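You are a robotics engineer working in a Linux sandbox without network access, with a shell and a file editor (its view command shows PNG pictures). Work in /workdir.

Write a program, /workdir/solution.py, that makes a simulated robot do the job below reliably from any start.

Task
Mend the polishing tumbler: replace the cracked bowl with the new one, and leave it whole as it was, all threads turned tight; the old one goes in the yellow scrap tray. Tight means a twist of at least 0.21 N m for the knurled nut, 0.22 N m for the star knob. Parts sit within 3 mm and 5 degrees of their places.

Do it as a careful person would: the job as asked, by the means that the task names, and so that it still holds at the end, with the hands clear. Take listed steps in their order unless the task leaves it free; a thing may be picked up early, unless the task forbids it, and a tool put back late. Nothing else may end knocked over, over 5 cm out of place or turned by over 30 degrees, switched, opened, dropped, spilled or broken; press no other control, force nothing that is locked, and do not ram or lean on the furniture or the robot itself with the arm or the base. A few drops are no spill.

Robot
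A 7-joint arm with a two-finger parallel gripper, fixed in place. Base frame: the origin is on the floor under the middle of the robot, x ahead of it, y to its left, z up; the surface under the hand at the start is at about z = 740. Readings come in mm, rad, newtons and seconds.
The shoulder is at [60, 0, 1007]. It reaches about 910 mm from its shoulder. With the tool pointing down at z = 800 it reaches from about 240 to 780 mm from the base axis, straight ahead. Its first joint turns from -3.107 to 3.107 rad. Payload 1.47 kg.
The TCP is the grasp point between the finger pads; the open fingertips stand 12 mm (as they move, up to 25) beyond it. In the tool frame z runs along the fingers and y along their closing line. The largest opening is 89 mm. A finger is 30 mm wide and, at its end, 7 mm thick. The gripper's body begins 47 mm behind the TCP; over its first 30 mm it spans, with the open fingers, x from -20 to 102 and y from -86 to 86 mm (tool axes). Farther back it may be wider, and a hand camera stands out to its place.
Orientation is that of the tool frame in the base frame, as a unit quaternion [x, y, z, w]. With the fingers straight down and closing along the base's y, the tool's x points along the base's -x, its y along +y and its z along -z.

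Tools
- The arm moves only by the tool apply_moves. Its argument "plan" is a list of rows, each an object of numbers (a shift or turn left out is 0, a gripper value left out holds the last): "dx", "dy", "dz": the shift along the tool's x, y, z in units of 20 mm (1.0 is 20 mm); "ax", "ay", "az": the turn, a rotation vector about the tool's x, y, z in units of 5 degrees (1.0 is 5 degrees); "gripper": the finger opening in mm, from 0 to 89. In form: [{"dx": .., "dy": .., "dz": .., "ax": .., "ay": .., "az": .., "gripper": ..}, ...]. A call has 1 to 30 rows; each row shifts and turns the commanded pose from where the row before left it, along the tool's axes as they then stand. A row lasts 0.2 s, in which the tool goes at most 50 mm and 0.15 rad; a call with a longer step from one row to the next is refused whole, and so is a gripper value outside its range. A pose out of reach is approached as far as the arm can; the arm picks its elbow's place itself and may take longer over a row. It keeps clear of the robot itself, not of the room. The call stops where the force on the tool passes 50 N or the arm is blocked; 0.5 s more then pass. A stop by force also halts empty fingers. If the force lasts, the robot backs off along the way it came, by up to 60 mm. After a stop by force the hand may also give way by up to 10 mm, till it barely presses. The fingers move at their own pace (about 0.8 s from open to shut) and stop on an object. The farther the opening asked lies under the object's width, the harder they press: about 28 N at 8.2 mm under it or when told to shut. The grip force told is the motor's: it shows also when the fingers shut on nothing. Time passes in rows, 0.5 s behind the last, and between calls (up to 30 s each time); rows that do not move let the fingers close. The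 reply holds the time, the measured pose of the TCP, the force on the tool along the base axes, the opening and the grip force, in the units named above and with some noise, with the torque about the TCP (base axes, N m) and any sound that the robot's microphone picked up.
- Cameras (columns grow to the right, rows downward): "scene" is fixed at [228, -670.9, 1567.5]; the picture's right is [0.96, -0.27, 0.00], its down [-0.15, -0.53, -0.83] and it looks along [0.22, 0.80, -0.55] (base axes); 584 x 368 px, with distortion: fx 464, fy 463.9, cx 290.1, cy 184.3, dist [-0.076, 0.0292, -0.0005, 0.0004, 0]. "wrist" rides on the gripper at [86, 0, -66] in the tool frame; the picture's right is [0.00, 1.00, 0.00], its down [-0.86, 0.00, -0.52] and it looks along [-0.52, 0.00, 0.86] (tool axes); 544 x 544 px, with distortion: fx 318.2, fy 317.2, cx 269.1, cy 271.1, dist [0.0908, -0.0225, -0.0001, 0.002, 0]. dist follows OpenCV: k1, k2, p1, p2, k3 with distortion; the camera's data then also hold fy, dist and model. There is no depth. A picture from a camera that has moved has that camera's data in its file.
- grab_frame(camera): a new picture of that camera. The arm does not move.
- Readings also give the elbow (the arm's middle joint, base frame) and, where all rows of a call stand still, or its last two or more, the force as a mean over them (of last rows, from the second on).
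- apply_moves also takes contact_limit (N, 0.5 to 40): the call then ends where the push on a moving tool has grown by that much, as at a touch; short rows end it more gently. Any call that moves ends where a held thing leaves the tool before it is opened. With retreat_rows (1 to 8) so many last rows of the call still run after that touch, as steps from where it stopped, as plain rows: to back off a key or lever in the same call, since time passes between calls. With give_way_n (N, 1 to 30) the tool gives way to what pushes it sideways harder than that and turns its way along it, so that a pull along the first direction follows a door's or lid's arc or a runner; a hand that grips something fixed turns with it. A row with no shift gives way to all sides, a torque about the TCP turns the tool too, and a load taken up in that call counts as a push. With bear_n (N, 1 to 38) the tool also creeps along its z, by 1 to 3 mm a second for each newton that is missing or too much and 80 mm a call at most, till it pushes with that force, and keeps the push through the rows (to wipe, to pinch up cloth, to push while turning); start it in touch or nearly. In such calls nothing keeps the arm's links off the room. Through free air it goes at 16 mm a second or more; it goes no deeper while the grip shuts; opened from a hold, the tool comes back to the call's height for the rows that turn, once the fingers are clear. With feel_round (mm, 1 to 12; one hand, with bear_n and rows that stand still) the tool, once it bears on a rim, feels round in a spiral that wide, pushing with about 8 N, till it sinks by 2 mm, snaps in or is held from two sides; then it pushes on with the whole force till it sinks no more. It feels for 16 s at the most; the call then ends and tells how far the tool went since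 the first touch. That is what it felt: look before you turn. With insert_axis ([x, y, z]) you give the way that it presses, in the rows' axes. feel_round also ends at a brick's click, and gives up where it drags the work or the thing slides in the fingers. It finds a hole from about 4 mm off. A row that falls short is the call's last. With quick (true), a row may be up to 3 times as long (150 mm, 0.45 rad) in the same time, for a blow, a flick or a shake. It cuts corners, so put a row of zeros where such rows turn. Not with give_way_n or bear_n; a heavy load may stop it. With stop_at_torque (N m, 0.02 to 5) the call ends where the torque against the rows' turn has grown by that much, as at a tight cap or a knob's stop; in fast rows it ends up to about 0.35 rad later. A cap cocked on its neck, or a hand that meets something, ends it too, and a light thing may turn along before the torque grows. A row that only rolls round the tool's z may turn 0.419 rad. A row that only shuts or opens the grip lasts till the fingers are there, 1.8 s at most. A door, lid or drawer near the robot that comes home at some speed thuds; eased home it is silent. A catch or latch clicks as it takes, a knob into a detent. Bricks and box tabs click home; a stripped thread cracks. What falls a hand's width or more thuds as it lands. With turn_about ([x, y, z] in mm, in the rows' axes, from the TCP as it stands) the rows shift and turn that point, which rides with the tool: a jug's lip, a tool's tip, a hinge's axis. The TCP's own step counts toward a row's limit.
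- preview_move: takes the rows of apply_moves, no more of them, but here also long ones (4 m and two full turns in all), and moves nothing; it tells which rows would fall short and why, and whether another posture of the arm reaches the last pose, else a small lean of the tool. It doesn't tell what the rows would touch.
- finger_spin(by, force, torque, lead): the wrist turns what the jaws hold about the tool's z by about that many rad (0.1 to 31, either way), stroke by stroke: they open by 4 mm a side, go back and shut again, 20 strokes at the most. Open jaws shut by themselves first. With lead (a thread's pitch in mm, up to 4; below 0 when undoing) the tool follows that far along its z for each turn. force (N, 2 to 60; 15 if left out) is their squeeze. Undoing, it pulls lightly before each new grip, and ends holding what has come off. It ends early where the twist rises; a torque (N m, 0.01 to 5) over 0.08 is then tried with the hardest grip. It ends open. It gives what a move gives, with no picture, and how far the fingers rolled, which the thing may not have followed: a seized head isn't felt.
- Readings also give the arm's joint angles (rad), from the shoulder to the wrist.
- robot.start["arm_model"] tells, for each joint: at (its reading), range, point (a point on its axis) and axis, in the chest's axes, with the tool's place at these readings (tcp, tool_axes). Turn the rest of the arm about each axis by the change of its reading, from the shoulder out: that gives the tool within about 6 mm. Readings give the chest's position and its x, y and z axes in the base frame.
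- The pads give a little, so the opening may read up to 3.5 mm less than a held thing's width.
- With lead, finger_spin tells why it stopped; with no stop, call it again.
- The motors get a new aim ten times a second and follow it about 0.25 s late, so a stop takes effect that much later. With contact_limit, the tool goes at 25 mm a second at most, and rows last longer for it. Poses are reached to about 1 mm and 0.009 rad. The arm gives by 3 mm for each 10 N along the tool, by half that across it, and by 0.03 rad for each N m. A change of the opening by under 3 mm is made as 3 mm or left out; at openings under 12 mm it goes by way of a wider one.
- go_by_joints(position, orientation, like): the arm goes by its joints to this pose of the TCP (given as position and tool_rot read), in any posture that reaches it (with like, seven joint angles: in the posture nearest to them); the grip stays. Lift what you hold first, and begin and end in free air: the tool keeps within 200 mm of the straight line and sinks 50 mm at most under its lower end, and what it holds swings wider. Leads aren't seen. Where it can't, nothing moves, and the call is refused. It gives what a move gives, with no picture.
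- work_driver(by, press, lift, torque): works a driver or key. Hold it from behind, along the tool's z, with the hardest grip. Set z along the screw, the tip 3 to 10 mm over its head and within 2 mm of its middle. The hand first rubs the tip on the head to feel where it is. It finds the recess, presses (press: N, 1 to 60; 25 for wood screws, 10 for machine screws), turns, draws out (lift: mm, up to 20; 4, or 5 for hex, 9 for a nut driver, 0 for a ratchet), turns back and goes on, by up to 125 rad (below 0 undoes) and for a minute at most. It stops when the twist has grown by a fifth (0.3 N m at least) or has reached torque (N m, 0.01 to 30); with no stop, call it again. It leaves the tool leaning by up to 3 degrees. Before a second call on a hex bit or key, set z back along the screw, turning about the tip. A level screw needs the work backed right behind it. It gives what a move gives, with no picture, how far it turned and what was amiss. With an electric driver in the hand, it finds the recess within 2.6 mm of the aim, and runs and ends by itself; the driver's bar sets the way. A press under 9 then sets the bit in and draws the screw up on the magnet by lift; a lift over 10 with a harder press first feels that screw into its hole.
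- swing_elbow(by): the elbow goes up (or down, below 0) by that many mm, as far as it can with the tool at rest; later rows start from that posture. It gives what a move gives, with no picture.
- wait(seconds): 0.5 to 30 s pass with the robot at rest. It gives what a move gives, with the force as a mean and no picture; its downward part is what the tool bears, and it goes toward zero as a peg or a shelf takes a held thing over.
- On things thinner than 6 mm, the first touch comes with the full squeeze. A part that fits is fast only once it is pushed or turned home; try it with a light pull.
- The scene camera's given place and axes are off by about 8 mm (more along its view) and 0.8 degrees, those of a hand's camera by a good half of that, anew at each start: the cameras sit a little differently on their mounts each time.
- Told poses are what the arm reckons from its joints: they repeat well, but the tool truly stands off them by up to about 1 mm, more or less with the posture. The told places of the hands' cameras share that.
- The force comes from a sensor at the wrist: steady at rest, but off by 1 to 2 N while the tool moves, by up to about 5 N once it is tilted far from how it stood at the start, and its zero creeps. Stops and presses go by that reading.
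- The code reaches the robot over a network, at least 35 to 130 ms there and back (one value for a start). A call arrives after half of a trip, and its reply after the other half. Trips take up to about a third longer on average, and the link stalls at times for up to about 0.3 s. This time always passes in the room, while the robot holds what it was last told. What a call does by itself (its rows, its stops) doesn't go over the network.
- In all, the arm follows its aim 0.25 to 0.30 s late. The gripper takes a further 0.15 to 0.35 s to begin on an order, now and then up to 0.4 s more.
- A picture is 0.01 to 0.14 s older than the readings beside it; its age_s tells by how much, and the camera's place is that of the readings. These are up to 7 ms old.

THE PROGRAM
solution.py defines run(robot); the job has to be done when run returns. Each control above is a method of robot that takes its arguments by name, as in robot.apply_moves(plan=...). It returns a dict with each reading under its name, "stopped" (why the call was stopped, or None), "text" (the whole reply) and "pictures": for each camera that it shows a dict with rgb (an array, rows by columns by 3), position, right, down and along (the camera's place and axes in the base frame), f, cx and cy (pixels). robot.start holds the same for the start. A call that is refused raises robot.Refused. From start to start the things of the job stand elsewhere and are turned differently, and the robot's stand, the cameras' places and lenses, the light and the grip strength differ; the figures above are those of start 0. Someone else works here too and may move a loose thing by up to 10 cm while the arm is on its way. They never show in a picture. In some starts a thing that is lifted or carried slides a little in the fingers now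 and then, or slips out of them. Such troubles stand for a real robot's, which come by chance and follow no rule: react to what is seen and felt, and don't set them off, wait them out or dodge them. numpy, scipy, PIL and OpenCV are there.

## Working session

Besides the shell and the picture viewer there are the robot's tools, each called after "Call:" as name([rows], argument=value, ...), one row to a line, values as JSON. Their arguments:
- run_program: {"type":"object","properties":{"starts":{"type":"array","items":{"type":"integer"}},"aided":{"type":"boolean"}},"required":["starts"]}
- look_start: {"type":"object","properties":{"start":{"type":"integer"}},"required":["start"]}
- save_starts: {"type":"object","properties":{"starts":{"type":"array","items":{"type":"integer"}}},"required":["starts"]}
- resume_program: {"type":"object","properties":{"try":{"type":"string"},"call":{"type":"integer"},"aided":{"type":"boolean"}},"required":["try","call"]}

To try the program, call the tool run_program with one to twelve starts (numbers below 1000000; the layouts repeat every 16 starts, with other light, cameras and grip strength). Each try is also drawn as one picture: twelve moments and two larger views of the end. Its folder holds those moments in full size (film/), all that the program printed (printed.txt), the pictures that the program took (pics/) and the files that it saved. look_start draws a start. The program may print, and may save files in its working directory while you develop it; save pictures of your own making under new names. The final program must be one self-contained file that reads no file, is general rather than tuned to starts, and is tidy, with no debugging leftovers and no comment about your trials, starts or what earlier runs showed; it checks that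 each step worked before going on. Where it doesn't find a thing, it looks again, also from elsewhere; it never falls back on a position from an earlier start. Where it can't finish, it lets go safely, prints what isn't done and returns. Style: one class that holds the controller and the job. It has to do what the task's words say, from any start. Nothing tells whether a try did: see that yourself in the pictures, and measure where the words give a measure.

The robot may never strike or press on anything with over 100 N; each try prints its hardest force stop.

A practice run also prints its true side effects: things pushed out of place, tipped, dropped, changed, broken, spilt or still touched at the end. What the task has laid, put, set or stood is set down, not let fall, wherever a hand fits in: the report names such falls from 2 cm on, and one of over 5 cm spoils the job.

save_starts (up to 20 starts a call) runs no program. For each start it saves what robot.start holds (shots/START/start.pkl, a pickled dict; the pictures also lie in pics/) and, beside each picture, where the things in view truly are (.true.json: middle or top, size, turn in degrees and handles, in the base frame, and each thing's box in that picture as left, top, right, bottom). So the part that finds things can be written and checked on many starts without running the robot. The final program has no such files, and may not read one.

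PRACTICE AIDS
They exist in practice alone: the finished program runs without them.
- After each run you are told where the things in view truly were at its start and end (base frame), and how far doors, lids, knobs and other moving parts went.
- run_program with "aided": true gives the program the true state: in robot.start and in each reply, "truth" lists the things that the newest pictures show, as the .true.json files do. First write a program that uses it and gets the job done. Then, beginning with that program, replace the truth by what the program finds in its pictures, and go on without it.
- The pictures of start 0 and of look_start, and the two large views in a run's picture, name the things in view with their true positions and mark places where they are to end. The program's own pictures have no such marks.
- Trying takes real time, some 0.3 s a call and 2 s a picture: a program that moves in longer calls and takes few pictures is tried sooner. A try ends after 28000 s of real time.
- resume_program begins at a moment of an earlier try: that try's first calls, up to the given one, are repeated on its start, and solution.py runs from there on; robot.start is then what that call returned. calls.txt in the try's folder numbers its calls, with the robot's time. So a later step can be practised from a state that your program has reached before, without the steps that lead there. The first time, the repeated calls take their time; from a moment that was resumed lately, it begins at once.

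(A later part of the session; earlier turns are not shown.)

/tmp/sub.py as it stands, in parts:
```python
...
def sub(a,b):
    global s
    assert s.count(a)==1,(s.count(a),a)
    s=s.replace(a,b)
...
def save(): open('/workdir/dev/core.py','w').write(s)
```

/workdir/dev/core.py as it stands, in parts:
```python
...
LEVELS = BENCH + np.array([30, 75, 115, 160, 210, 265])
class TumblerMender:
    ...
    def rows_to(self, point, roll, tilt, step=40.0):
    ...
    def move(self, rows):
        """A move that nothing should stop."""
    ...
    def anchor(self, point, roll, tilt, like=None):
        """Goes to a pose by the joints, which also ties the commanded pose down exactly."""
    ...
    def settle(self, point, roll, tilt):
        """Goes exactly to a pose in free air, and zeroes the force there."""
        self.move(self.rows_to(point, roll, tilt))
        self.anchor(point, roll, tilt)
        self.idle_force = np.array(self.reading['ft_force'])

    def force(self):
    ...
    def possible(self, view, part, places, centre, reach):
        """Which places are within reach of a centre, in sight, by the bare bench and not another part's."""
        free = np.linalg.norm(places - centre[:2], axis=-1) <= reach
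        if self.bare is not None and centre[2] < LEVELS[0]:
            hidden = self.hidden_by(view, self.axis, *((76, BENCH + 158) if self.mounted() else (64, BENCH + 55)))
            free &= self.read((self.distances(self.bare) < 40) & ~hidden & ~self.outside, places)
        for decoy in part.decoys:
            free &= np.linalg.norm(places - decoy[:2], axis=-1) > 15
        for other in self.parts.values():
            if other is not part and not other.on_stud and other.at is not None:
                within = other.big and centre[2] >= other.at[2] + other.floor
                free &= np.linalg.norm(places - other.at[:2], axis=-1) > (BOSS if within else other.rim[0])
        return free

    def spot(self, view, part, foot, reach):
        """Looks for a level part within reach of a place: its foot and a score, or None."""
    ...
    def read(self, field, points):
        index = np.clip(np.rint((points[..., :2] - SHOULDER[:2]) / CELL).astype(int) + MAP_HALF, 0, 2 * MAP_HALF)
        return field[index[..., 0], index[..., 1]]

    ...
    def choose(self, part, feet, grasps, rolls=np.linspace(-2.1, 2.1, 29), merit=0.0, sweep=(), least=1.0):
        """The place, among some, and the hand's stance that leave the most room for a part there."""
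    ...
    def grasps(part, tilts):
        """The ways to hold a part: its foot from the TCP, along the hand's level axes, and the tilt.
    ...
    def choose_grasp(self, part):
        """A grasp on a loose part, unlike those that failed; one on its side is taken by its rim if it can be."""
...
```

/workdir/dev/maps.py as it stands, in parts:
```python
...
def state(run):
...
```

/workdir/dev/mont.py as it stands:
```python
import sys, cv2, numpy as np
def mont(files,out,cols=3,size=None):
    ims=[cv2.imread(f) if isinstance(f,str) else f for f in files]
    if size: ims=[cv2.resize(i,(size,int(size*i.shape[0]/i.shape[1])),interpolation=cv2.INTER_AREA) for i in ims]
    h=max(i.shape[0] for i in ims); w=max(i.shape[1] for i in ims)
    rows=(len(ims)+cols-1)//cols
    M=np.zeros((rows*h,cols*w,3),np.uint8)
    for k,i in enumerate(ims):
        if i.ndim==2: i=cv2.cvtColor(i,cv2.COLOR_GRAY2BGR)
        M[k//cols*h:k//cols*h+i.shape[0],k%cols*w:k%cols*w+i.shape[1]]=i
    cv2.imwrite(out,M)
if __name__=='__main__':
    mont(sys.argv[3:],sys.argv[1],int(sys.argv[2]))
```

```bash
cd /workdir/dev; sed -n 860,1311p core.py
```

```text
    def let_go(self, part):
        self.held = None
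        self.send([dict(gripper=part.width + 1), dict(gripper=float(self.opening(part)))])

    def slide(self, z, slack, spare=0.0):
        """Slides the held part along the stud to within slack of a height, easing it past the threads.

        A stop that stays after three tries may lie farther off by spare.
        """
        way, line = np.sign(z - self.point[2]), self.point
        for attempt in range(9):
            if not self.feel(z, 5.0) or way * (z - self.point[2]) < slack + spare * (attempt > 2):
                return True
            ease = self.give_way()
            if np.linalg.norm(ease) > 0.25:
                line = place = self.point + 0.7 * ease / np.linalg.norm(ease)
            else:
                place = line + (0.8 + 0.1 * attempt) * self.yaw(2.4 * attempt)[:, 0]
            self.move(self.rows_up(-2 * way) + self.rows(np.append(place[:2], self.point[2])))
        return False

    def unscrew(self, part):
        """Turns the held nut or knob, stroke by stroke, till a light pull finds it free."""
        self.held = None
        rows = self.rows_roll(-0.4, 0.1) + self.rows_roll(0.4 - 2 * ROLL_LIMIT)
        for _ in range(16):
            self.move(rows + self.rows_up(4.2) + [{}])
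            if not self.holds(part):
                raise LookupError(f'the {part.name} was missed')
            back = self.point + self.give_way() + (STROKE_RISE - 4.2) * UP
            if self.force()[2] > -2.0:
                self.held = part
                if not self.feel(self.point[2] + 7, 5.0):
                    return
                self.held = None
            rows = (self.rows(back) + [dict(gripper=self.opening(part))] + self.rows_roll(2 * ROLL_LIMIT)
                    + [dict(gripper=0.0)] + self.rows_roll(-2 * ROLL_LIMIT))
        raise RuntimeError(f'the {part.name} does not come off')

    def take_off(self, part):
        """Takes the topmost part off the stud; the hand leans where the stud would meet its palm."""
        self.grip(self.opening(part))
        depth = STUD_TOP - part.seat - part.hold + PAD
        tilt = 0.0 if part.bowl or depth < PALM_BACK + PAD else np.arccos((PALM_BACK + PAD) / depth)
        offset = self.grasps(part, [tilt])[0][0]
        if part.key in ('lid', 'new'):
            berth = self.choose_berth(part, self.grasps(part, PICK_TILTS if part.bowl else LID_TILTS))
            offset, tilt = berth.offset, berth.tilt
        roll = ROLL_LIMIT if part.thread else self.stud_roll(part, offset, tilt)
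        self.over_stud(roll)
        point = self.tcp_for(np.append(self.axis, part.seat), offset, roll)
        self.settle([*point[:2], CRUISE - 8], roll, tilt)
        if self.feel(point[2], 4.0) and self.point[2] > point[2] + 1.5:
            raise LookupError(f'the hand was stopped on its way to the {part.name}')
        self.close_on(part, offset)
        self.move(self.rows(self.point + self.give_way()))
        if part.thread:
            self.unscrew(part)
        if not self.slide(STUD_TOP - offset[2] + 8, 4):
            raise RuntimeError(f'the {part.name} is stuck on the stud')
        part.on_stud = False

    def out_of_reach(self, part, why):
        """Marks a part as one to fetch when the stud has been stripped; gives the error to raise."""
        part.stranded, part.tried, part.decoys = bool(self.mounted()), [], []
        return LookupError(f'the {part.name} {why}')

    def look_for(self, part, last):
        """Roughly where a lost part lies: on the tumbler, near its last place, on the lid, in a bowl, anywhere."""
        holders = [] if part.big else [other for other in self.parts.values() if other.big]
        places = [(np.append(self.axis, other.seat + other.floor), 65, other) for other in holders if other.on_stud][:1]
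        places += [(last, 150, None)]
        places += [(other.at + other.floor * UP, 65, other) for other in holders if not other.on_stud]
        if part.inside:
            places.sort(key=lambda place: place[2] is not part.inside)
        for centre, reach, holder in places:
            part.inside = holder if holder and holder.bowl else None
            foot = self.spot_best([self.look_down(centre)], part, centre, reach, any_lie=True)
            if foot is not None:
                return foot
        part.inside = None
        return self.spot_best(self.look_round(self.axis), part, last, 600, any_lie=True)

    def search(self, part):
        """Finds a lost part, on the stud or elsewhere, and how it lies."""
        last = np.append(self.axis if part.on_stud else part.at[:2], BENCH)
        self.grip(self.opening(part))
        view = self.look_down(self.axis)
        self.find_tumbler(view)
        part.on_stud = bool(self.spot(view, part, np.append(self.axis, part.seat), 5))
        if part.on_stud:
            return
        part.at, part.fallen = last, not part.big
        foot = self.look_for(part, last)
        if foot is None:
            raise self.out_of_reach(part, 'cannot be found')
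        if part.inside and part.inside.on_stud:
            raise self.out_of_reach(part, 'lies in the bowl')
        foot[2] = max([foot[2]] + [z for box, z in ((self.tray, TRAY_FLOOR), (self.rest, REST_TOP))
                                   if box and self.read(self.box(box), foot)])
        view = self.look_down(foot)
        found = self.spot(view, part, foot, 25)
        patch = None if part.big else self.patch(view, part, foot, 25)
        if patch and (part.thread or not found):
            found = patch
        if not found:
            part.decoys.append(foot)
            raise LookupError(f'what looked like the {part.name} is something else')
        part.at, part.heading = found.foot, getattr(found, 'heading', None)
        bowl = part.inside and self.spot(view, part.inside, part.inside.at, 30)
        if bowl:
            part.inside.at = bowl.foot
        self.map_bench([view])

    def trough_roll(self, part):
        """The roll at which the hand points from the axis of a bowl to the part that lies in it."""
        spoke = part.at - part.inside.at
        return (self.bearing(part.at) - np.arctan2(spoke[1], spoke[0]) + np.pi) % (2 * np.pi) - np.pi

    def choose_grasp(self, part):
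        """A grasp on a loose part, unlike those that failed; one on its side is taken by its rim if it can be."""
        if part.inside:
            offset, tilt = self.grasps(part, [TROUGH_TILT])[0]
            spoke = np.linalg.norm((part.at - part.inside.at)[:2])
            offset[0] = max(offset[0], spoke + PAD * np.sin(tilt) - TROUGH_GRIP)
            roll = self.trough_roll(part)
            grasp = abs(roll) < ROLL_LIMIT and self.choose(part, part.at, [(offset, tilt)], [roll], least=-12)
            if grasp:
                return grasp
            part.inside.turn = roll
            self.transfer(part.inside, self.turn_bowl)
            raise LookupError(f'the bowl had to be turned to get at the {part.name}')
        plain = [(offset, tilt) for offset, tilt in self.grasps(part, PICK_TILTS if part.big or part.fallen else [0.0])
                 if offset[1] * part.turn <= 0]
        shifted = [(plain[0][0] + [shift, 0, 0], 0.0) for shift in (-10, 10) if part.fallen]
        choices = [np.linspace(-2.1, 2.1, 29)]
        if part.heading is not None:
            choices.insert(0, self.bearing(part.at) - part.heading + np.pi * np.arange(-2, 3))
        for rolls, (grasps, least) in product(choices, ((plain, 1), (plain + shifted, -12))):
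            rolls = [roll for roll in rolls
                     if abs(roll) < ROLL_LIMIT and all(abs(roll - other) > 0.4 for other in part.tried)]
            grasp = self.choose(part, part.at, grasps, rolls, least=least)
            if grasp:
                return grasp
        raise self.out_of_reach(part, 'is out of reach')

    def hover_over(self, part):
        """Brings the open hand over a loose part, where it is seen again; gives the grasp."""
        self.grip(self.opening(part))
        for _ in range(3):
            grasp = self.choose_grasp(part)
            hover = grasp.point + HOVER * UP
            if grasp.room > 8:
                self.travel(hover, grasp.roll, grasp.tilt)
            else:
                self.travel([*hover[:2], max(hover[2], CRUISE)], grasp.roll, grasp.tilt)
                self.approach(part, grasp, hover)
            found = part.heading is None and self.spot(self.look(), part, part.at, 30)
            if not found and part.fallen:
                return grasp
            if not found:
                break
            moved, part.at = np.linalg.norm(found.foot - part.at), found.foot
            if moved < 6:
                return grasp
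        raise LookupError(f'the {part.name} is not where it was')

    def approach(self, part, grasp, point, short=0.0):
        """Goes gently toward a loose part; a touch may leave the hand that much short of the point."""
        if not self.send(self.rows_to(point, grasp.roll, grasp.tilt), contact_limit=4.0):
            return
        if self.point[2] > point[2] + short:
            part.tried.append(grasp.roll)
            self.feel(self.point[2] + 30, 8.0)
            raise LookupError(f'the hand was stopped on its way to the {part.name}')
        self.move(self.rows_up(1.5))

    def pick_up(self, part):
        """Takes a part that lies loose."""
        grasp = self.hover_over(part)
        point = self.tcp_for(part.at, grasp.offset, grasp.roll)
        self.settle(point + (HOVER - 2) * UP, grasp.roll, grasp.tilt)
        self.approach(part, grasp, point, 13 if part.fallen else 2)
        part.tried.append(grasp.roll)
        self.close_on(part, grasp.offset)
        part.tried.clear()
        self.move(self.rows_up(15))

    def weigh_up(self, part, view):
        """Measures how the part lies in the fingers; one that has slid down seems nearer to the camera."""
        point, axes = self.hand_to_bench()
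        foot = point + axes @ part.offset
        if part.big:
            bore, score = self.circle(view, foot + part.bore[1] * UP, part.bore[0], 10)
            found = bore - part.bore[1] * UP if score > 0.4 else None
        else:
            found = self.spot_best([view], part, foot, 10)
        if found is not None:
            sight = found + part.bore[1] * UP - self.camera(view)[0]
            slid = sight * ((foot - found)[:2] @ sight[:2]) / (sight[:2] @ sight[:2] + 15 ** 2)
            part.offset = axes.T @ (found + slid * (part.big or slid[2] < -3) - point)

    def set_down(self, part, berth):
        """Lowers the held part till it stands, and lets go."""
        self.carry(berth.point + HOVER * UP, berth.roll, berth.tilt)
        view = self.look()
        if self.bowl_was_moved(view) and not self.choose(part, berth.foot, self.present_grasp(), [berth.roll]):
            return False
        if not part.fallen:
            self.weigh_up(part, view)
        point = self.tcp_for(berth.foot, part.offset, berth.roll)
        self.move(self.rows_to(point + (HOVER - 10) * UP, berth.roll, berth.tilt))
        rows = self.rows_to(point + 15 * UP, berth.roll, berth.tilt)
        early = self.send(rows, contact_limit=4.0)
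        self.check_hold()
        if early or not self.feel(point[2] - 10):
            self.move(self.rows_up(30))
            return False
        part.at, part.inside = berth.foot, None
        self.let_go(part)
        self.move(self.rows_to(self.point + 45 * UP, berth.roll, berth.tilt))
        return True

    def lay_aside(self, part, sweep=()):
        """Sets the held part on a free place, with room for the hand to lean by the sweep's tilts."""
        for _ in range(4):
            berth = self.choose_berth(part, self.present_grasp(), sweep)
            if self.set_down(part, berth):
                return berth
            self.bare &= ~self.disc(berth.foot, part.rim[0])
            if berth.foot[2] > BENCH:
                self.bare &= ~self.box(self.rest)
                self.rest = None
        raise RuntimeError(f'the {part.name} could not be laid aside')

    def scrap(self, part):
        """Sets the part in the middle of the tray, and looks whether it stands there."""
        for _ in range(3):
            berth = self.choose(part, np.append(self.tray.centre, TRAY_FLOOR), self.present_grasp())
            if berth and self.set_down(part, berth):
                break
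            self.tray = self.find_box(self.look_round(self.tray.centre), TRAY) or self.tray
        else:
            raise RuntimeError(f'the {part.name} could not be put in the tray')
        views = self.overview([np.degrees(self.bearing(self.tray.centre))])
        self.tray = self.find_box(views, TRAY) or self.tray
        foot = self.spot_best(views, part, part.at, 120)
        part.at = part.at if foot is None else foot
        if np.linalg.norm(part.at[:2] - self.tray.centre) > 20:
            raise LookupError(f'the {part.name} is not in the middle of the tray')
        part.done = True

    def turn_bowl(self, bowl):
        """Sets the held bowl down where it stood, as nearly as can be with its turn; a far one is brought nearer."""
        wanted, bowl.turn = self.stance()[0] - bowl.turn, 0.0
        if np.linalg.norm((bowl.at - SHOULDER)[:2]) < TROUGH_RANGE + 10:
            for roll in sorted(np.linspace(-2.1, 2.1, 29), key=lambda roll: -np.cos(roll - wanted)):
                berth = self.choose(bowl, bowl.at, self.present_grasp(), [roll])
                if berth and self.set_down(bowl, berth):
                    return
        self.lay_aside(bowl)

    def topple(self, part, roll, middle):
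        """Gives a loose part, whose middle is that high, a quarter turn about the fingers' closing line."""
        first, last = TOPPLE_TILTS
        aside = (middle - 2) / np.sin(first) - FINGER_HALF
        offsets = [np.array([aside * np.cos(tilt) + PAD * np.sin(tilt), 0,
                             -PAD * np.cos(tilt) - FINGER_HALF * abs(np.sin(tilt)) - 2]) for tilt in TOPPLE_TILTS]
        take, leave = (self.tcp_for(part.at, offset, roll) for offset in offsets)
        self.grip(self.opening(part))
        self.move(self.rows_to(take + 40 * UP, roll, first))
        self.settle(take + 30 * UP, roll, first)
        self.feel(take[2])
        self.close_on(part, offsets[0])
        self.move(self.rows_up(20) + self.rows_to(leave + 18 * UP, roll, last) + self.rows_up(-9) + [{}])
        self.feel(leave[2] - 6, 3.5)
        self.let_go(part)
        self.move(self.rows_up(45))

    def set_upright(self, part):
        """Sets the held part on a free place and turns it over till it lies flat, and any collar down."""
        flat, by_rim = not part.thread and part.heading is None, self.reading['finger_gap'] > part.width - 5
        roll = self.lay_aside(part, () if flat else TOPPLE_TILTS).roll
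        for _ in range(5 if by_rim else 0):
            excess = 0.0 if flat else self.touch_top(part, part.at)
            if abs(excess) < 2:
                part.fallen, part.heading = False, None
                return
            self.topple(part, roll, part.rim[0] if excess > 0 else (part.height + excess) / 2)
            patch = self.patch(self.look_down(part.at), part, part.at, 10)
            if not patch:
                break
            part.at = patch.foot
            self.grip(self.opening(part))
            self.travel(part.at + (part.hold + HOVER) * UP, roll)
        raise LookupError(f'the {part.name} does not lie upright')

    def hangs_on_stud(self):
        """Whether the held part meets the stud when it is pushed sideways."""
        start = self.point
        self.move(self.rows_up(3) + self.rows(self.point + 3 * self.frame[:, 1]) + [{}])
        push = -self.force() @ self.frame[:, 1]
        self.move(self.rows(start + 3 * UP) + self.rows(start))
        return push > 1.0

    def thread_on(self, part):
        """Threads the held part on the stud and lowers it to its seat or thread; tells whether it went."""
        tilt = self.stance()[1]
        roll = -ROLL_LIMIT if part.thread else self.stud_roll(part, part.offset, tilt)
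        hover = np.append(self.axis, STUD_TOP + (12 if part.big else 40))
        self.carry(self.tcp_for(hover, part.offset, roll), roll, tilt)
        view = self.look()
        if not part.big:
            if not self.find_tumbler(view):
                return False
            self.follow_stud(view)
        self.weigh_up(part, view)
        above = self.tcp_for(np.append(self.axis, STUD_TOP + 8), part.offset, roll)
        self.settle(above, roll, tilt)
        seated = part.seat + part.thread - part.offset[2]
        lowest = seated - 4 if part.bowl else max(seated - 4, STUD_TOP - PALM_BACK)
        slack = max(seated + 3 - lowest, 1.5)
        if self.slide(lowest, slack, 7):
            if self.point[2] < lowest + slack and not part.big or self.hangs_on_stud():
                return True
        if not self.slide(above[2], 4):
            raise RuntimeError(f'the {part.name} is stuck on the stud')
        return False

    def put_on(self, part):
        if part.fallen:
            self.set_upright(part)
            self.pick_up(part)
        if not any(self.thread_on(part) for _ in range(3)):
            self.lay_aside(part)
            raise LookupError(f'the {part.name} did not go on the stud')
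        part.on_stud = True
        self.let_go(part)
        if part.thread:
            self.screw_tight(part)
            self.move(self.rows_up(15))
            if self.touch_top(part, np.append(self.axis, part.seat)) > 2.0:
                raise LookupError(f'the {part.name} jammed before it was down')
        else:
            self.move(self.rows_up(max(CRUISE - self.point[2], 0)))
        part.done = True

    def screw_tight(self, part):
        """Turns the nut or knob down, stroke by stroke, till it takes the whole torque."""
        point = np.append(self.axis, part.seat + part.thread + part.hold)
        for _ in range(18):
            self.move([dict(gripper=self.opening(part))] + self.rows_roll(-ROLL_LIMIT - self.stance()[0])
                      + self.rows_to(point, -ROLL_LIMIT, 0.0) + [dict(gripper=0.0)] + self.rows_up(-1.0))
            if not self.send(self.rows_roll(2 * ROLL_LIMIT), stop_at_torque=0.1):
                point = point + self.give_way()
                point[2] = max(point[2] - STROKE_RISE, part.seat + part.hold)
                continue
            self.reading = self.robot.finger_spin(by=1.5, force=25.0, torque=TIGHT, lead=PITCH)
            self.take_aim()
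            if 'torque' in (self.reading['stopped'] or ''):
                return
        part.fallen = True
        raise LookupError(f'the {part.name} does not tighten')

    # ----------------------------------------------------------------------- job

    def fetch(self, part, lost):
        if lost:
            self.search(part)
        if part.on_stud:
            self.take_off(part)
        else:
            self.pick_up(part)

    def transfer(self, part, deliver):
        """Fetches a part and delivers it, anew if it is missed or lost on the way, unless it is stranded."""
        lost, part.stranded, part.done = part.fallen or part.stranded, False, False
        for _ in range(10):
            try:
                self.unwind()
                if not self.held:
                    self.fetch(part, lost)
                deliver(part)
                return
            except LookupError as trouble:
                print(f'{trouble}; ' + ('stripping the stud to get at it' if part.stranded else 'trying again'))
                lost = True
            if part.stranded:
                return
        raise RuntimeError(f'the {part.name} could not be moved')

    def next_step(self):
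        """The part to move next and how to deliver it, or None when the job is done."""
        old, mounted = self.parts['old'], self.mounted()
        stranded = [part for part in self.parts.values() if part.stranded]
        if stranded or old.on_stud:
            part = (mounted or stranded)[0]
            return part, self.scrap if part is old else self.lay_aside
        waiting = [part for part in self.parts.values() if not part.done]
        return (waiting[-1], self.scrap if waiting[-1] is old else self.put_on) if waiting else None

    def get_ready(self):
        for _ in range(3):
            try:
                self.survey()
                break
            except LookupError as trouble:
                print(f'{trouble}; looking again')
        else:
            raise RuntimeError('the tumbler could not be located')
        lid, self.parts['old'].at = self.parts['lid'], np.append(self.tray.centre, TRAY_FLOOR)
        lid.at = self.choose_berth(lid, self.grasps(lid, LID_TILTS)).foot

    def give_up(self):
        """Lays aside what is held, or else lowers it till it stands, and clears the hand."""
        self.take_aim()
        point, axes = self.hand_to_bench()
        if self.held:
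            foot = point + axes @ self.held.offset
            if foot[2] > STUD_TOP or np.linalg.norm(foot[:2] - self.axis) > 15:
                with suppress(LookupError, RuntimeError, self.robot.Refused):
                    self.lay_aside(self.held)
        with suppress(self.robot.Refused):
            self.take_aim()
            if self.held:
                self.held = None
                self.feel(BENCH + 20)
            self.grip(min(self.reading['finger_gap'] + 14, 89))
            self.feel(max(self.point[2], CRUISE + 50), 8.0)

    def mend(self):
        try:
            self.get_ready()
            for _ in range(60):
                step = self.next_step()
                if not step:
                    break
                self.transfer(*step)
            else:
                raise RuntimeError('parts keep getting lost')
            self.move(self.rows_to(self.point + 60 * UP, *self.stance()))
            print('The tumbler is mended.')
        except (LookupError, RuntimeError, self.robot.Refused) as trouble:
            steps = [('scrap' if part.key == 'old' else 'fit') + ' the ' + part.name
                     for part in reversed(self.parts.values()) if not part.done]
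            print(f'Stopped: {trouble}. Not done: ' + (', '.join(steps) or 'clear the hand') + '.')
            self.give_up()


def run(robot):
    TumblerMender(robot).mend()
```

```bash
cd /workdir/dev; cat /tmp/sub.py; cat harness.py; cat build.sh; cat replay.py; cat x_chaos.py; cat x_tight.py; ls /workdir/runs | tail -20
```

```text
s=open('/workdir/dev/core.py').read()
def sub(a,b):
    global s
    assert s.count(a)==1,(s.count(a),a)
    s=s.replace(a,b)
def between(a,b,new):
    global s
    assert s.count(a)==1,(s.count(a),a)
    i=s.index(a); j=s.index(b,i); s=s[:i]+new+s[j:]
def save(): open('/workdir/dev/core.py','w').write(s)


# ======================= development harness =======================
import pickle, traceback, time
class Spy:
    def __init__(s, robot, log):
        s._r, s._log, s.start, s.Refused, s.calls, s.truth = robot, log, robot.start, robot.Refused, [], {}
        s._see(robot.start)
    def _see(s, r):
        for t in r.get('truth') or []: s.truth[t['name']] = t
    def __getattr__(s, name):
        def call(**kw):
            try: r = getattr(s._r, name)(**kw)
            except s.Refused as e:
                s._log(f'REFUSED {name} {e}'); s.calls.append((name, kw, str(e))); raise
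            slim = dict(r)
            if r.get('pictures'): slim['pictures'] = {c: {k: v for k, v in p.items() if k != 'rgb'} for c, p in r['pictures'].items()}
            s.calls.append((name, kw, slim)); s._see(r)
            if name == 'grab_frame': s._log(f'  #{len(s.calls)} pic')
            else:
                skip = ('time_s','position','tool_rot','ft_','finger_gap','grip_force','joint angles','elbow','chest','joints allow','mean force','stops so far','stopped')
                extra = ' | '.join(x for x in r['text'].split('\n') if not x.startswith(skip))
                opt = {k: v for k, v in kw.items() if k not in ('plan', 'position', 'orientation', 'like')}
                s._log(f"  #{len(s.calls)} {name[:5]}{len(kw.get('plan', ''))} {opt or ''} t{r['time_s']} p{r['position']} F{r['ft_force']} Tz{r['ft_torque'][2]} g{r['finger_gap']} j7 {r['joint angles'][6]} {(r['stopped'] or '')[:60]} {extra[:200]}")
            return r
        return call
def fmt(x):
    if isinstance(x, np.ndarray): return str(np.round(x, 2).tolist()) if x.size < 10 else 'arr'
    if isinstance(x, SimpleNamespace):
        return x.key if hasattr(x, 'key') else 'view' if hasattr(x, 'lens') else '{' + ' '.join(f'{k}={fmt(v)}' for k, v in vars(x).items()) + '}'
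    if isinstance(x, (list, tuple)): return '(' + ','.join(map(fmt, x[:4])) + ')'
    if isinstance(x, (float, np.floating)): return f'{x:.2f}'
    return getattr(x, '__name__', None) or str(x)
def traced(robot, lines):
    spy = Spy(robot, lines.append)
    m = TumblerMender(spy)
    def wrap(name):
        f = getattr(m, name)
        def g(*a, **k):
            if name in ('transfer',): lines.append(f'== {name} {fmt(a)}')
            try: r = f(*a, **k)
            except Exception as e:
                if name in ('take_off', 'pick_up', 'put_on', 'lay_aside', 'scrap', 'survey'): lines.append(f'!! {name}: {e!r}')
                raise
            note = ''
            if name == 'weigh_up': note = 'offset ' + fmt(a[0].offset)
            if name in ('follow_stud', 'calibrate'): note = f'axis {fmt(m.axis)}' + (f' mount {fmt(m.mount*[1,1,1,100,100,100])} datum {m.datum:.2f}' if name == 'calibrate' else '')
            if name == 'feel': note = 'err ' + fmt(m.pose()[0] - m.point)
            if name not in ('take_off', 'pick_up', 'put_on', 'lay_aside', 'scrap', 'survey', 'transfer'):
                lines.append(f' {name} {fmt(a[1:] if name in ("spot", "circle", "find_box") and False else a)[:70]} -> {fmt(r)} {note}')
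            return r
        g.__name__ = name
        setattr(m, name, g)
    for name in ('transfer', 'take_off', 'pick_up', 'put_on', 'lay_aside', 'scrap', 'survey', 'spot', 'weigh_up', 'follow_stud', 'calibrate', 'choose', 'find_box', 'feel') + EXTRA_TRACE:
        if hasattr(m, name): wrap(name)
    return spy, m
EXTRA_TRACE = ('slide', 'touch_top', 'hangs_on_stud', 'search', 'patch', 'topple', 'set_upright', 'trough_roll', 'turn_bowl', 'unwind')
def job(m): m.mend()
def run(robot):
    lines = []
    spy, m = traced(robot, lines)
    try: job(m)
    except Exception:
        lines.append(traceback.format_exc()); print(traceback.format_exc()[-500:])
    open('trace.txt', 'w').write('\n'.join(lines))
    start = {k: v for k, v in robot.start.items() if k != 'pictures'}
    pickle.dump(dict(start=start, calls=spy.calls), open('calls.pkl', 'wb'))
    print('t', m.reading['time_s'], 'calls', len(spy.calls))
#!/bin/sh
# build.sh [extra.py]: development build of solution.py
cd /workdir/dev; cat core.py harness.py $1 > ../solution.py; python3 -m py_compile ../solution.py
import pickle, cv2, sys, glob, numpy as np
class End(BaseException): pass
class Fake:
    class Refused(Exception): pass
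    def __init__(s,run,upto=None):
        s.dir=glob.glob(f'/workdir/runs/{run}')[0]; d=pickle.load(open(s.dir+'/calls.pkl','rb')); s.start=d['start']; s.calls=d['calls']; s.n=0; s.upto=upto
        s.pics=sorted(f for f in glob.glob(s.dir+'/pics/*_wrist.png') if not f.endswith('/000_wrist.png')); s.pics.sort(key=lambda f:int(f.split('/')[-1].split('_')[0]))
        idx=[i for i,c in enumerate(s.calls) if c[0]=='grab_frame' and c[1]['camera']=='wrist']; s.file=dict(zip(idx,s.pics[-len(idx):]))
    def reply(s,i):
        r=s.calls[i][2]
        if isinstance(r,str): raise s.Refused(r)
        if i in s.file: r=dict(r); r['pictures']={'wrist':dict(r['pictures']['wrist'],rgb=cv2.imread(s.file[i])[...,::-1])}
        return r
    def __getattr__(s,name):
        def call(**kw):
            if s.n>=len(s.calls) or s.calls[s.n][0]!=name or (s.upto and s.n>=s.upto): raise End(f'at {s.n}: {name}')
            s.n+=1; return s.reply(s.n-1)
        return call
def load(extra=''):
    g={}; exec(compile(open('/workdir/dev/core.py').read()+open('/workdir/dev/harness.py').read()+extra,'sol','exec'),g); return g
def replay(run,upto=None):
    g=load(); lines=[]; f=Fake(run,upto); spy,m=g['traced'](f,lines)
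    try: m.mend()
    except End as e: lines.append(str(e))
    return m,f,lines,g
def view(m,f,n):
    """the view of call number n (1-based)"""
    class R:
        def grab_frame(s,camera): return f.reply(n-1)
    old=m.robot; m.robot=R(); v=m.look(); m.robot=old; return v

def job(m):
    """practice only: opens the fingers at random points of carries"""
    spy=m.robot
    m.get_ready()
    rng=np.random.default_rng(int(m.axis[0]*1000+m.axis[1]*10))
    small=['knob','fibre','nut','steel','cushion']
    plan={(rng.choice(small[2:]),bool(rng.random()<0.5)):'bowl'}
    while len(plan)<3: plan.setdefault((rng.choice(small),bool(rng.random()<0.5)),'any')
    phase=[False]; send0=m.send; transfer0=m.transfer; carry0=m.carry; armed=[False]
    def transfer(part,deliver):
        phase[0]=deliver.__name__=='put_on'
        return transfer0(part,deliver)
    def say(p,how): print(f'DROP {p.key} {how} {"on" if phase[0] else "off"} #{len(spy.calls)} d{np.linalg.norm(m.point[:2]-m.axis):.0f} z{m.point[2]:.0f}')
    def carry(point,roll,tilt):
        p=m.held; how=plan.pop((p.key,phase[0]),None)
        if how=='bowl':
            a=rng.uniform(-np.pi,np.pi)
            m.travel(np.append(m.axis+rng.uniform(25,60)*np.array([np.cos(a),np.sin(a)]),CRUISE),0.0,m.stance()[1])
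            say(p,how); m.grip(m.opening(p)); m.check_hold()
        armed[0]=how=='any'
        return carry0(point,roll,tilt)
    def send(rows,**limits):
        if armed[0]:
            armed[0]=False; p=m.held; k=int(rng.integers(0,max(len(rows)-2,1)))
            rows=[dict(r) for r in rows[:k+3]]+[{}]; rows[k]['gripper']=float(m.opening(p))
            for first in range(0,len(rows),30): m.reading=spy.apply_moves(plan=rows[first:first+30])
            m.take_aim(); say(p,'any')
            return 'dropped'
        return send0(rows,**limits)
    m.send=send; m.transfer=transfer; m.carry=carry
    m.get_ready=lambda:None
    m.mend()

def job(m):
    m.mend()
026_start35
026_start38
027_start32
027_start33
027_start34
027_start35
027_start36
027_start37
027_start38
027_start39
028_start32
028_start33
028_start34
028_start35
028_start36
028_start37
028_start38
029_start37
030_start37
031_start37
```

```bash
cd /workdir/dev; cat tr.sh pic.py truth.py maps.py
```

```text
#!/bin/sh
# tr.sh RUN [grep-args]: compact trace
cat /workdir/runs/$1/trace.txt | sed 's/stopped in row \([0-9]*\): the force on the tool changed.*/CONTACT/; s/{.contact_limit.: \([0-9.]*\)}/cl\1/; s/stopped in row \([0-9]*\): the torque grew.*/TORQUE\1/; s/{.stop_at_torque.: \([0-9.]*\)}/tq\1/; s/, /,/g' | cut -c1-${2:-170}
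"""pic.py OUT COLS SCALE run:call[:x0,y0,x1,y1] ..."""
import sys; sys.path.insert(0,'/workdir/dev')
from replay import *
from mont import mont
ims=[]
for a in sys.argv[4:]:
    p=a.split(':'); f=Fake(p[0]); im=cv2.imread(f.file[int(p[1])-1])
    if len(p)>2: x0,y0,x1,y1=map(int,p[2].split(',')); im=im[y0:y1,x0:x1]
    s=float(sys.argv[3]); ims.append(cv2.resize(im,None,fx=s,fy=s,interpolation=cv2.INTER_CUBIC if s>1 else cv2.INTER_AREA))
mont(ims,sys.argv[1],int(sys.argv[2]))
import pickle,sys
run,name,a,b=sys.argv[1:5]
d=pickle.load(open(f'/workdir/runs/{run}/calls.pkl','rb')); last=None
for n in range(int(a),int(b)+1):
    r=d['calls'][n-1][2]
    if isinstance(r,str): continue
    for t in r.get('truth') or []:
        if name in t['name'] and 'centre' in t and (t['centre'],t['tilt'])!=last: last=(t['centre'],t['tilt']); print(n,d['calls'][n-1][0][:5],r.get('position'),t['centre'],t['yaw'],t['tilt'],t['foot_top_z'])
"""cache of surveyed states"""
import sys,io,contextlib,os; sys.path.insert(0,'/workdir/dev')
from replay import *
KEYS=('mount','datum','axis','bench_colour','tray','rest','bare','outside','votes')
def state(run):
    p=f'/tmp/state_{run}.pkl'
    if not os.path.exists(p):
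        with contextlib.redirect_stdout(io.StringIO()): m,f,lines,g=replay(run,24)
        pickle.dump(({k:getattr(m,k) for k in KEYS},m.parts['new'].at),open(p,'wb'))
    d,at=pickle.load(open(p,'rb')); g=load(); f=Fake(run); m=g['TumblerMender'](f)
    for k,v in d.items(): setattr(m,k,v)
    m.parts['new'].at=at
    return m,f,g
```

```bash
cd /workdir/dev; cp core.py core_v6.py; ./tr.sh 028_start37 200 | awk '/#55[5-9]|#56[0-9]/{p=1} p' | head -40; python3 pic.py /tmp/a.png 2 1 028_start37:562 028_start37:564
```

```text
  #555 apply1  t1002.1 p[430.0,471.4,1016.5] F[-0.1,0.0,0.3] Tz0.0 g88.7 j7 0.089  
  #556 pic
 spot (view,new,[468.83,521.38,825.0],120) -> {foot=[469.01,523.09,825.0] score=0.90} 
 spot (view,cushion,[468.83,521.38,871.0],5) -> None 
  #557 apply1  t1003.1 p[430.0,471.4,1016.5] F[-0.2,-0.1,0.1] Tz0.0 g88.7 j7 0.089  
  #558 apply1  t1004.0 p[430.0,471.4,1016.5] F[-0.3,-0.3,0.2] Tz0.0 g88.7 j7 0.089  
  #559 pic
 spot (view,cushion,[468.83,521.38,830.0],65) -> {foot=[468.94,521.44,830.0] score=0.52} 
 patch (view,cushion,[468.83,521.38,830.0],65) -> {foot=[461.75,530.58,830.0] score=0.72 heading=None} 
== transfer (new,lay_aside)
 unwind () -> None 
  #560 apply1  t1005.8 p[430.0,471.4,1016.5] F[-0.2,-0.2,0.1] Tz0.0 g32.5 j7 0.089  
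 choose (new,arr,(([0.0,73.0,-76.0],0.00),([0.0,-73.0,-76.0],0.00),([2.08,-> {score=77.50 foot=[354.0,660.0,740.0] point=[281.02,661.63,816.0] room=91.24 roll=-0.30 tilt=0.00 offset=[0.0,-73.0,-76.0]}
  #561 apply16  t1010.4 p[469.0,521.3,997.0] F[0.3,-0.4,-0.2] Tz0.0 g32.5 j7 -1.407  
  #562 pic
 spot (view,new,[468.83,521.38,825.0],120) -> {foot=[465.24,537.79,825.0] score=0.27} 
  #563 apply5  t1012.2 p[442.6,507.5,1076.1] F[0.1,-0.6,-0.2] Tz0.0 g32.5 j7 -1.428  
  #564 pic
 spot (view,new,[465.24,537.79,825.0],120) -> {foot=[454.51,531.05,825.0] score=0.30} 
  #565 apply3  t1013.6 p[455.0,531.1,997.0] F[0.0,-0.7,0.5] Tz-0.01 g32.5 j7 -1.407  
  #566 pic
 spot (view,new,[454.51,531.05,825.0],120) -> {foot=[460.97,539.7,825.0] score=0.26} 
  #567 apply1  t1014.8 p[461.1,539.4,996.3] F[0.2,-0.3,0.3] Tz-0.01 g32.5 j7 -1.426  
  #568 pic
 spot (view,new,[460.97,539.7,825.0],120) -> {foot=[458.03,535.45,825.0] score=0.26} 
!! take_off: RuntimeError('the tumbler was lost from sight')
  #569 apply1  t1016.3 p[461.3,539.4,996.6] F[0.5,-0.6,0.4] Tz0.0 g46.4 j7 -1.428  
  #570 apply2 cl8.0 t1017.7 p[460.4,539.2,1016.3] F[0.5,-0.1,-0.2] Tz0.0 g46.4 j7 -1.463  out of reach,approached as far as the arm can: row 1 (row 1: the arm is stretched; short by 5.0 mm and 0.0 rad
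 feel (1046.00,8.00) -> True err [-0.7,-0.2,0.0]
```

View /tmp/a.png

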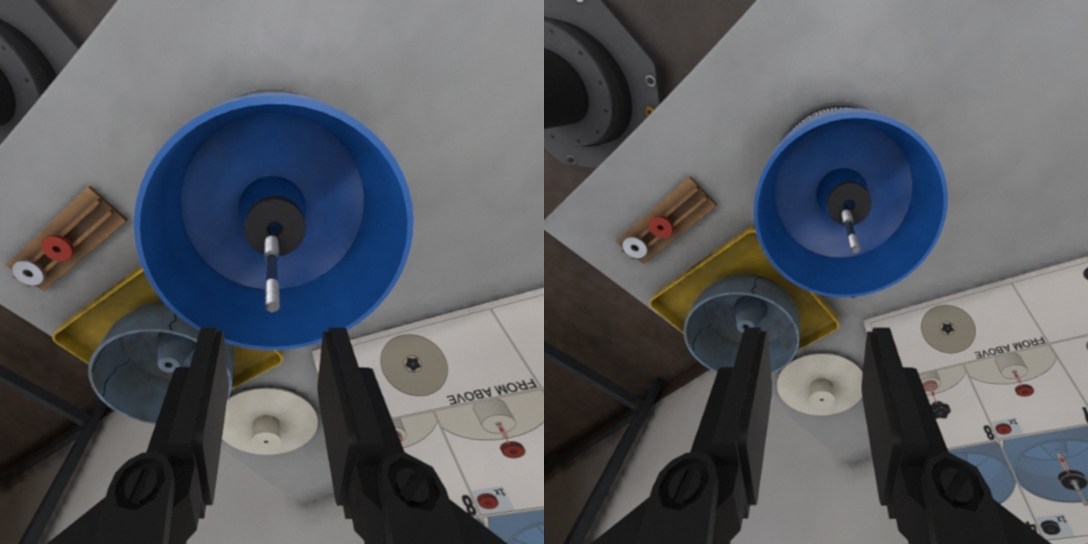

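```bash
cd /workdir/dev; cat > /tmp/e.py <<'EOF'
exec(open('/tmp/sub.py').read())
sub("""        self.move(self.rows_to(point, roll, tilt))
        self.anchor(point, roll, tilt)
        self.idle_force""","""        self.move(self.rows_to(point, roll, tilt))
        with suppress(self.robot.Refused):
            self.anchor(self.point, roll, tilt)
        self.idle_force""")
sub("""            if other is not part and not other.on_stud and other.at is not None:
                within""","""            loose = other is not part and not other.on_stud and not other.stranded and other.at is not None
            if loose and centre[2] < LEVELS[0]:
                within""")
sub("""        part.on_stud = bool(self.spot(view, part, np.append(self.axis, part.seat), 5))
""","""        seated = self.spot(view, part, np.append(self.axis, part.seat), 5)
        part.on_stud = bool(seated) and (part.big or seated.score > 0.55)
""")
sub("""        shifted = [(plain[0][0] + [shift, 0, 0], 0.0) for shift in (-10, 10) if part.fallen]
""","""        shifted = [(offset + [shift, 0, 0], tilt) for offset, tilt in plain[:3] for shift in (-10, 10) if part.fallen]
""")
save()
EOF
python3 /tmp/e.py; grep -h "^ spot (view,\(knob\|fibre\|nut\|steel\|cushion\),[^ ]*,5) -> {" /workdir/runs/0[12]*/trace.txt | sed 's/.*view,\([a-z]*\),.*score=/\1 /' | sort | uniq -c | head -40; ./tr.sh 028_start38 220 | grep -n "out of reach\|is out" | head
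```

```text
440:!! pick_up: LookupError('the rubber cushion is out of reach')
521:!! pick_up: LookupError('the rubber cushion is out of reach')
572:!! pick_up: LookupError('the rubber cushion is out of reach')
623:!! pick_up: LookupError('the rubber cushion is out of reach')
674:!! pick_up: LookupError('the rubber cushion is out of reach')
725:!! pick_up: LookupError('the rubber cushion is out of reach')
```

```bash
cd /workdir/dev; grep -h "^ spot (view,\(knob\|fibre\|nut\|steel\|cushion\),.*,5) -> {" /workdir/runs/0*/trace.txt | sed 's/.*view,\([a-z]*\),.*score=/\1 /' | sort | uniq -c | head -40; ./tr.sh 028_start38 220 | sed -n 420,442p
```

```text
      1 cushion 0.76} 
      1 cushion 0.77} 
      1 cushion 0.94} 
      1 fibre 0.95} 
      1 fibre 0.96} 
      1 knob 0.93} 
      1 knob 0.97} 
      2 nut 0.88} 
      1 steel 0.43} 
      1 steel 0.97} 
      1 steel 0.98} 
  #257 pic
  #258 apply5  t494.6 p[429.7,320.7,1232.0] F[-0.3,0.2,-0.5] Tz-0.02 g88.7 j7 -0.19  
  #259 pic
  #260 apply5  t496.3 p[522.7,159.7,1230.9] F[0.0,0.5,-0.9] Tz-0.01 g88.7 j7 -0.131  
  #261 pic
 spot (view,cushion,[446.9,327.3,740.0],600) -> {foot=[404.9,389.01,740.0] score=0.75} 
 spot (view,cushion,[446.9,327.3,740.0],600) -> None 
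 spot (view,cushion,[446.9,327.3,740.0],600) -> None 
 patch (view,cushion,[446.9,327.3,740.0],600) -> None 
 patch (view,cushion,[446.9,327.3,740.0],600) -> {foot=[403.3,839.08,740.0] score=0.61 heading=-1.31} 
 patch (view,cushion,[446.9,327.3,740.0],600) -> None 
  #262 apply9  t500.7 p[362.5,341.4,1017.7] F[-0.8,0.4,-1.1] Tz-0.03 g88.7 j7 -0.304  
  #263 apply1  t501.5 p[362.8,340.9,1018.1] F[-0.8,0.4,-1.1] Tz-0.03 g88.7 j7 -0.304  
  #264 pic
 spot (view,cushion,[404.9,389.01,740.0],25) -> {foot=[403.61,390.28,740.0] score=0.51} 
 patch (view,cushion,[404.9,389.01,740.0],25) -> {foot=[402.55,390.54,740.0] score=0.78 heading=3.10} 
 search (cushion) -> None 
  #265 apply1  t503.4 p[362.8,341.5,1018.3] F[-0.7,0.2,-0.6] Tz-0.03 g47.6 j7 -0.304  
 choose (cushion,[403.61,390.28,740.0],(([0.0,0.0,-26.5],0.00),([0.74,0.0 -> None 
 choose (cushion,[403.61,390.28,740.0],(([0.0,0.0,-26.5],0.00),([0.74,0.0 -> None 
!! pick_up: LookupError('the rubber cushion is out of reach')
== transfer (new,lay_aside)
 unwind () -> None 
```

```bash
cd /workdir/dev; cat > /tmp/t.py <<'EOF'
from maps import *
m,f,g=state('028_start38')
c=m.parts['cushion']
print(m.axis)
for k,p in m.parts.items():
    if k!='new': p.on_stud=False; p.at=np.array([0,0,740.])
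c.at=np.array([403.61,390.28,740.0]); c.fallen=True; c.heading=None
for h in (None,3.1):
    c.heading=h
    try: print(g['fmt'](m.choose_grasp(c)))
    except Exception as e: print(repr(e))
for off,t in m.grasps(c,g['PICK_TILTS']):
  for sh in (-10,0,10):
    r=m.choose(c,c.at,[(off+[sh,0,0],t)],least=-40); print(round(t,2),sh,r and (round(r.room,1),r.roll))
EOF
python3 /tmp/t.py 2>&1 || PYTHONPATH=. python3 /tmp/t.py
```

```text
Traceback (most recent call last):
  File "/tmp/t.py", line 1, in <module>
    from maps import *
ModuleNotFoundError: No module named 'maps'Traceback (most recent call last):
  File "/tmp/t.py", line 1, in <module>
    from maps import *
  File "/workdir/dev/maps.py", line 3, in <module>
    from replay import *
  File "/workdir/dev/replay.py", line 1, in <module>
    import pickle, cv2, sys, glob, numpy as np
ModuleNotFoundError: No module named 'cv2'
```

```bash
cd /workdir/dev; sed -i '1i import sys; sys.path.insert(0,"/workdir/dev")' /tmp/t.py; python3 /tmp/t.py
```

```text
[486.86251667 372.09064627]
{score=-27.83 foot=[403.61, 390.28, 740.0] point=[394.01, 390.63, 770.18] room=-4.74 roll=0.90 tilt=0.35 offset=[9.61, 0.0, -30.18]}
{score=-31.60 foot=[403.61, 390.28, 740.0] point=[394.01, 390.54, 770.18] room=-6.00 roll=0.89 tilt=0.35 offset=[9.61, 0.0, -30.18]}
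0.0 -10 (np.float64(-12.0), np.float64(-2.1))
0.0 0 (np.float64(-13.5), np.float64(-1.8))
0.0 10 (np.float64(-13.5), np.float64(-2.1))
0.17 -10 (np.float64(-17.0), np.float64(-1.35))
0.17 0 (np.float64(-21.7), np.float64(0.75))
0.17 10 (np.float64(-15.3), np.float64(0.2999999999999998))
0.35 -10 (np.float64(-17.2), np.float64(1.0499999999999998))
0.35 0 (np.float64(-10.8), np.float64(1.0499999999999998))
0.35 10 (np.float64(-4.7), np.float64(0.8999999999999999))
0.49 -10 (np.float64(-15.0), np.float64(1.0499999999999998))
0.49 0 (np.float64(-10.8), np.float64(1.0499999999999998))
0.49 10 (np.float64(3.0), np.float64(1.0499999999999998))
0.61 -10 (np.float64(-12.7), np.float64(1.0499999999999998))
0.61 0 (np.float64(-9.0), np.float64(1.0499999999999998))
0.61 10 (np.float64(3.0), np.float64(1.0499999999999998))
0.73 -10 (np.float64(-12.0), np.float64(1.0499999999999998))
0.73 0 (np.float64(-7.4), np.float64(0.8999999999999999))
0.73 10 (np.float64(4.2), np.float64(1.0499999999999998))
```

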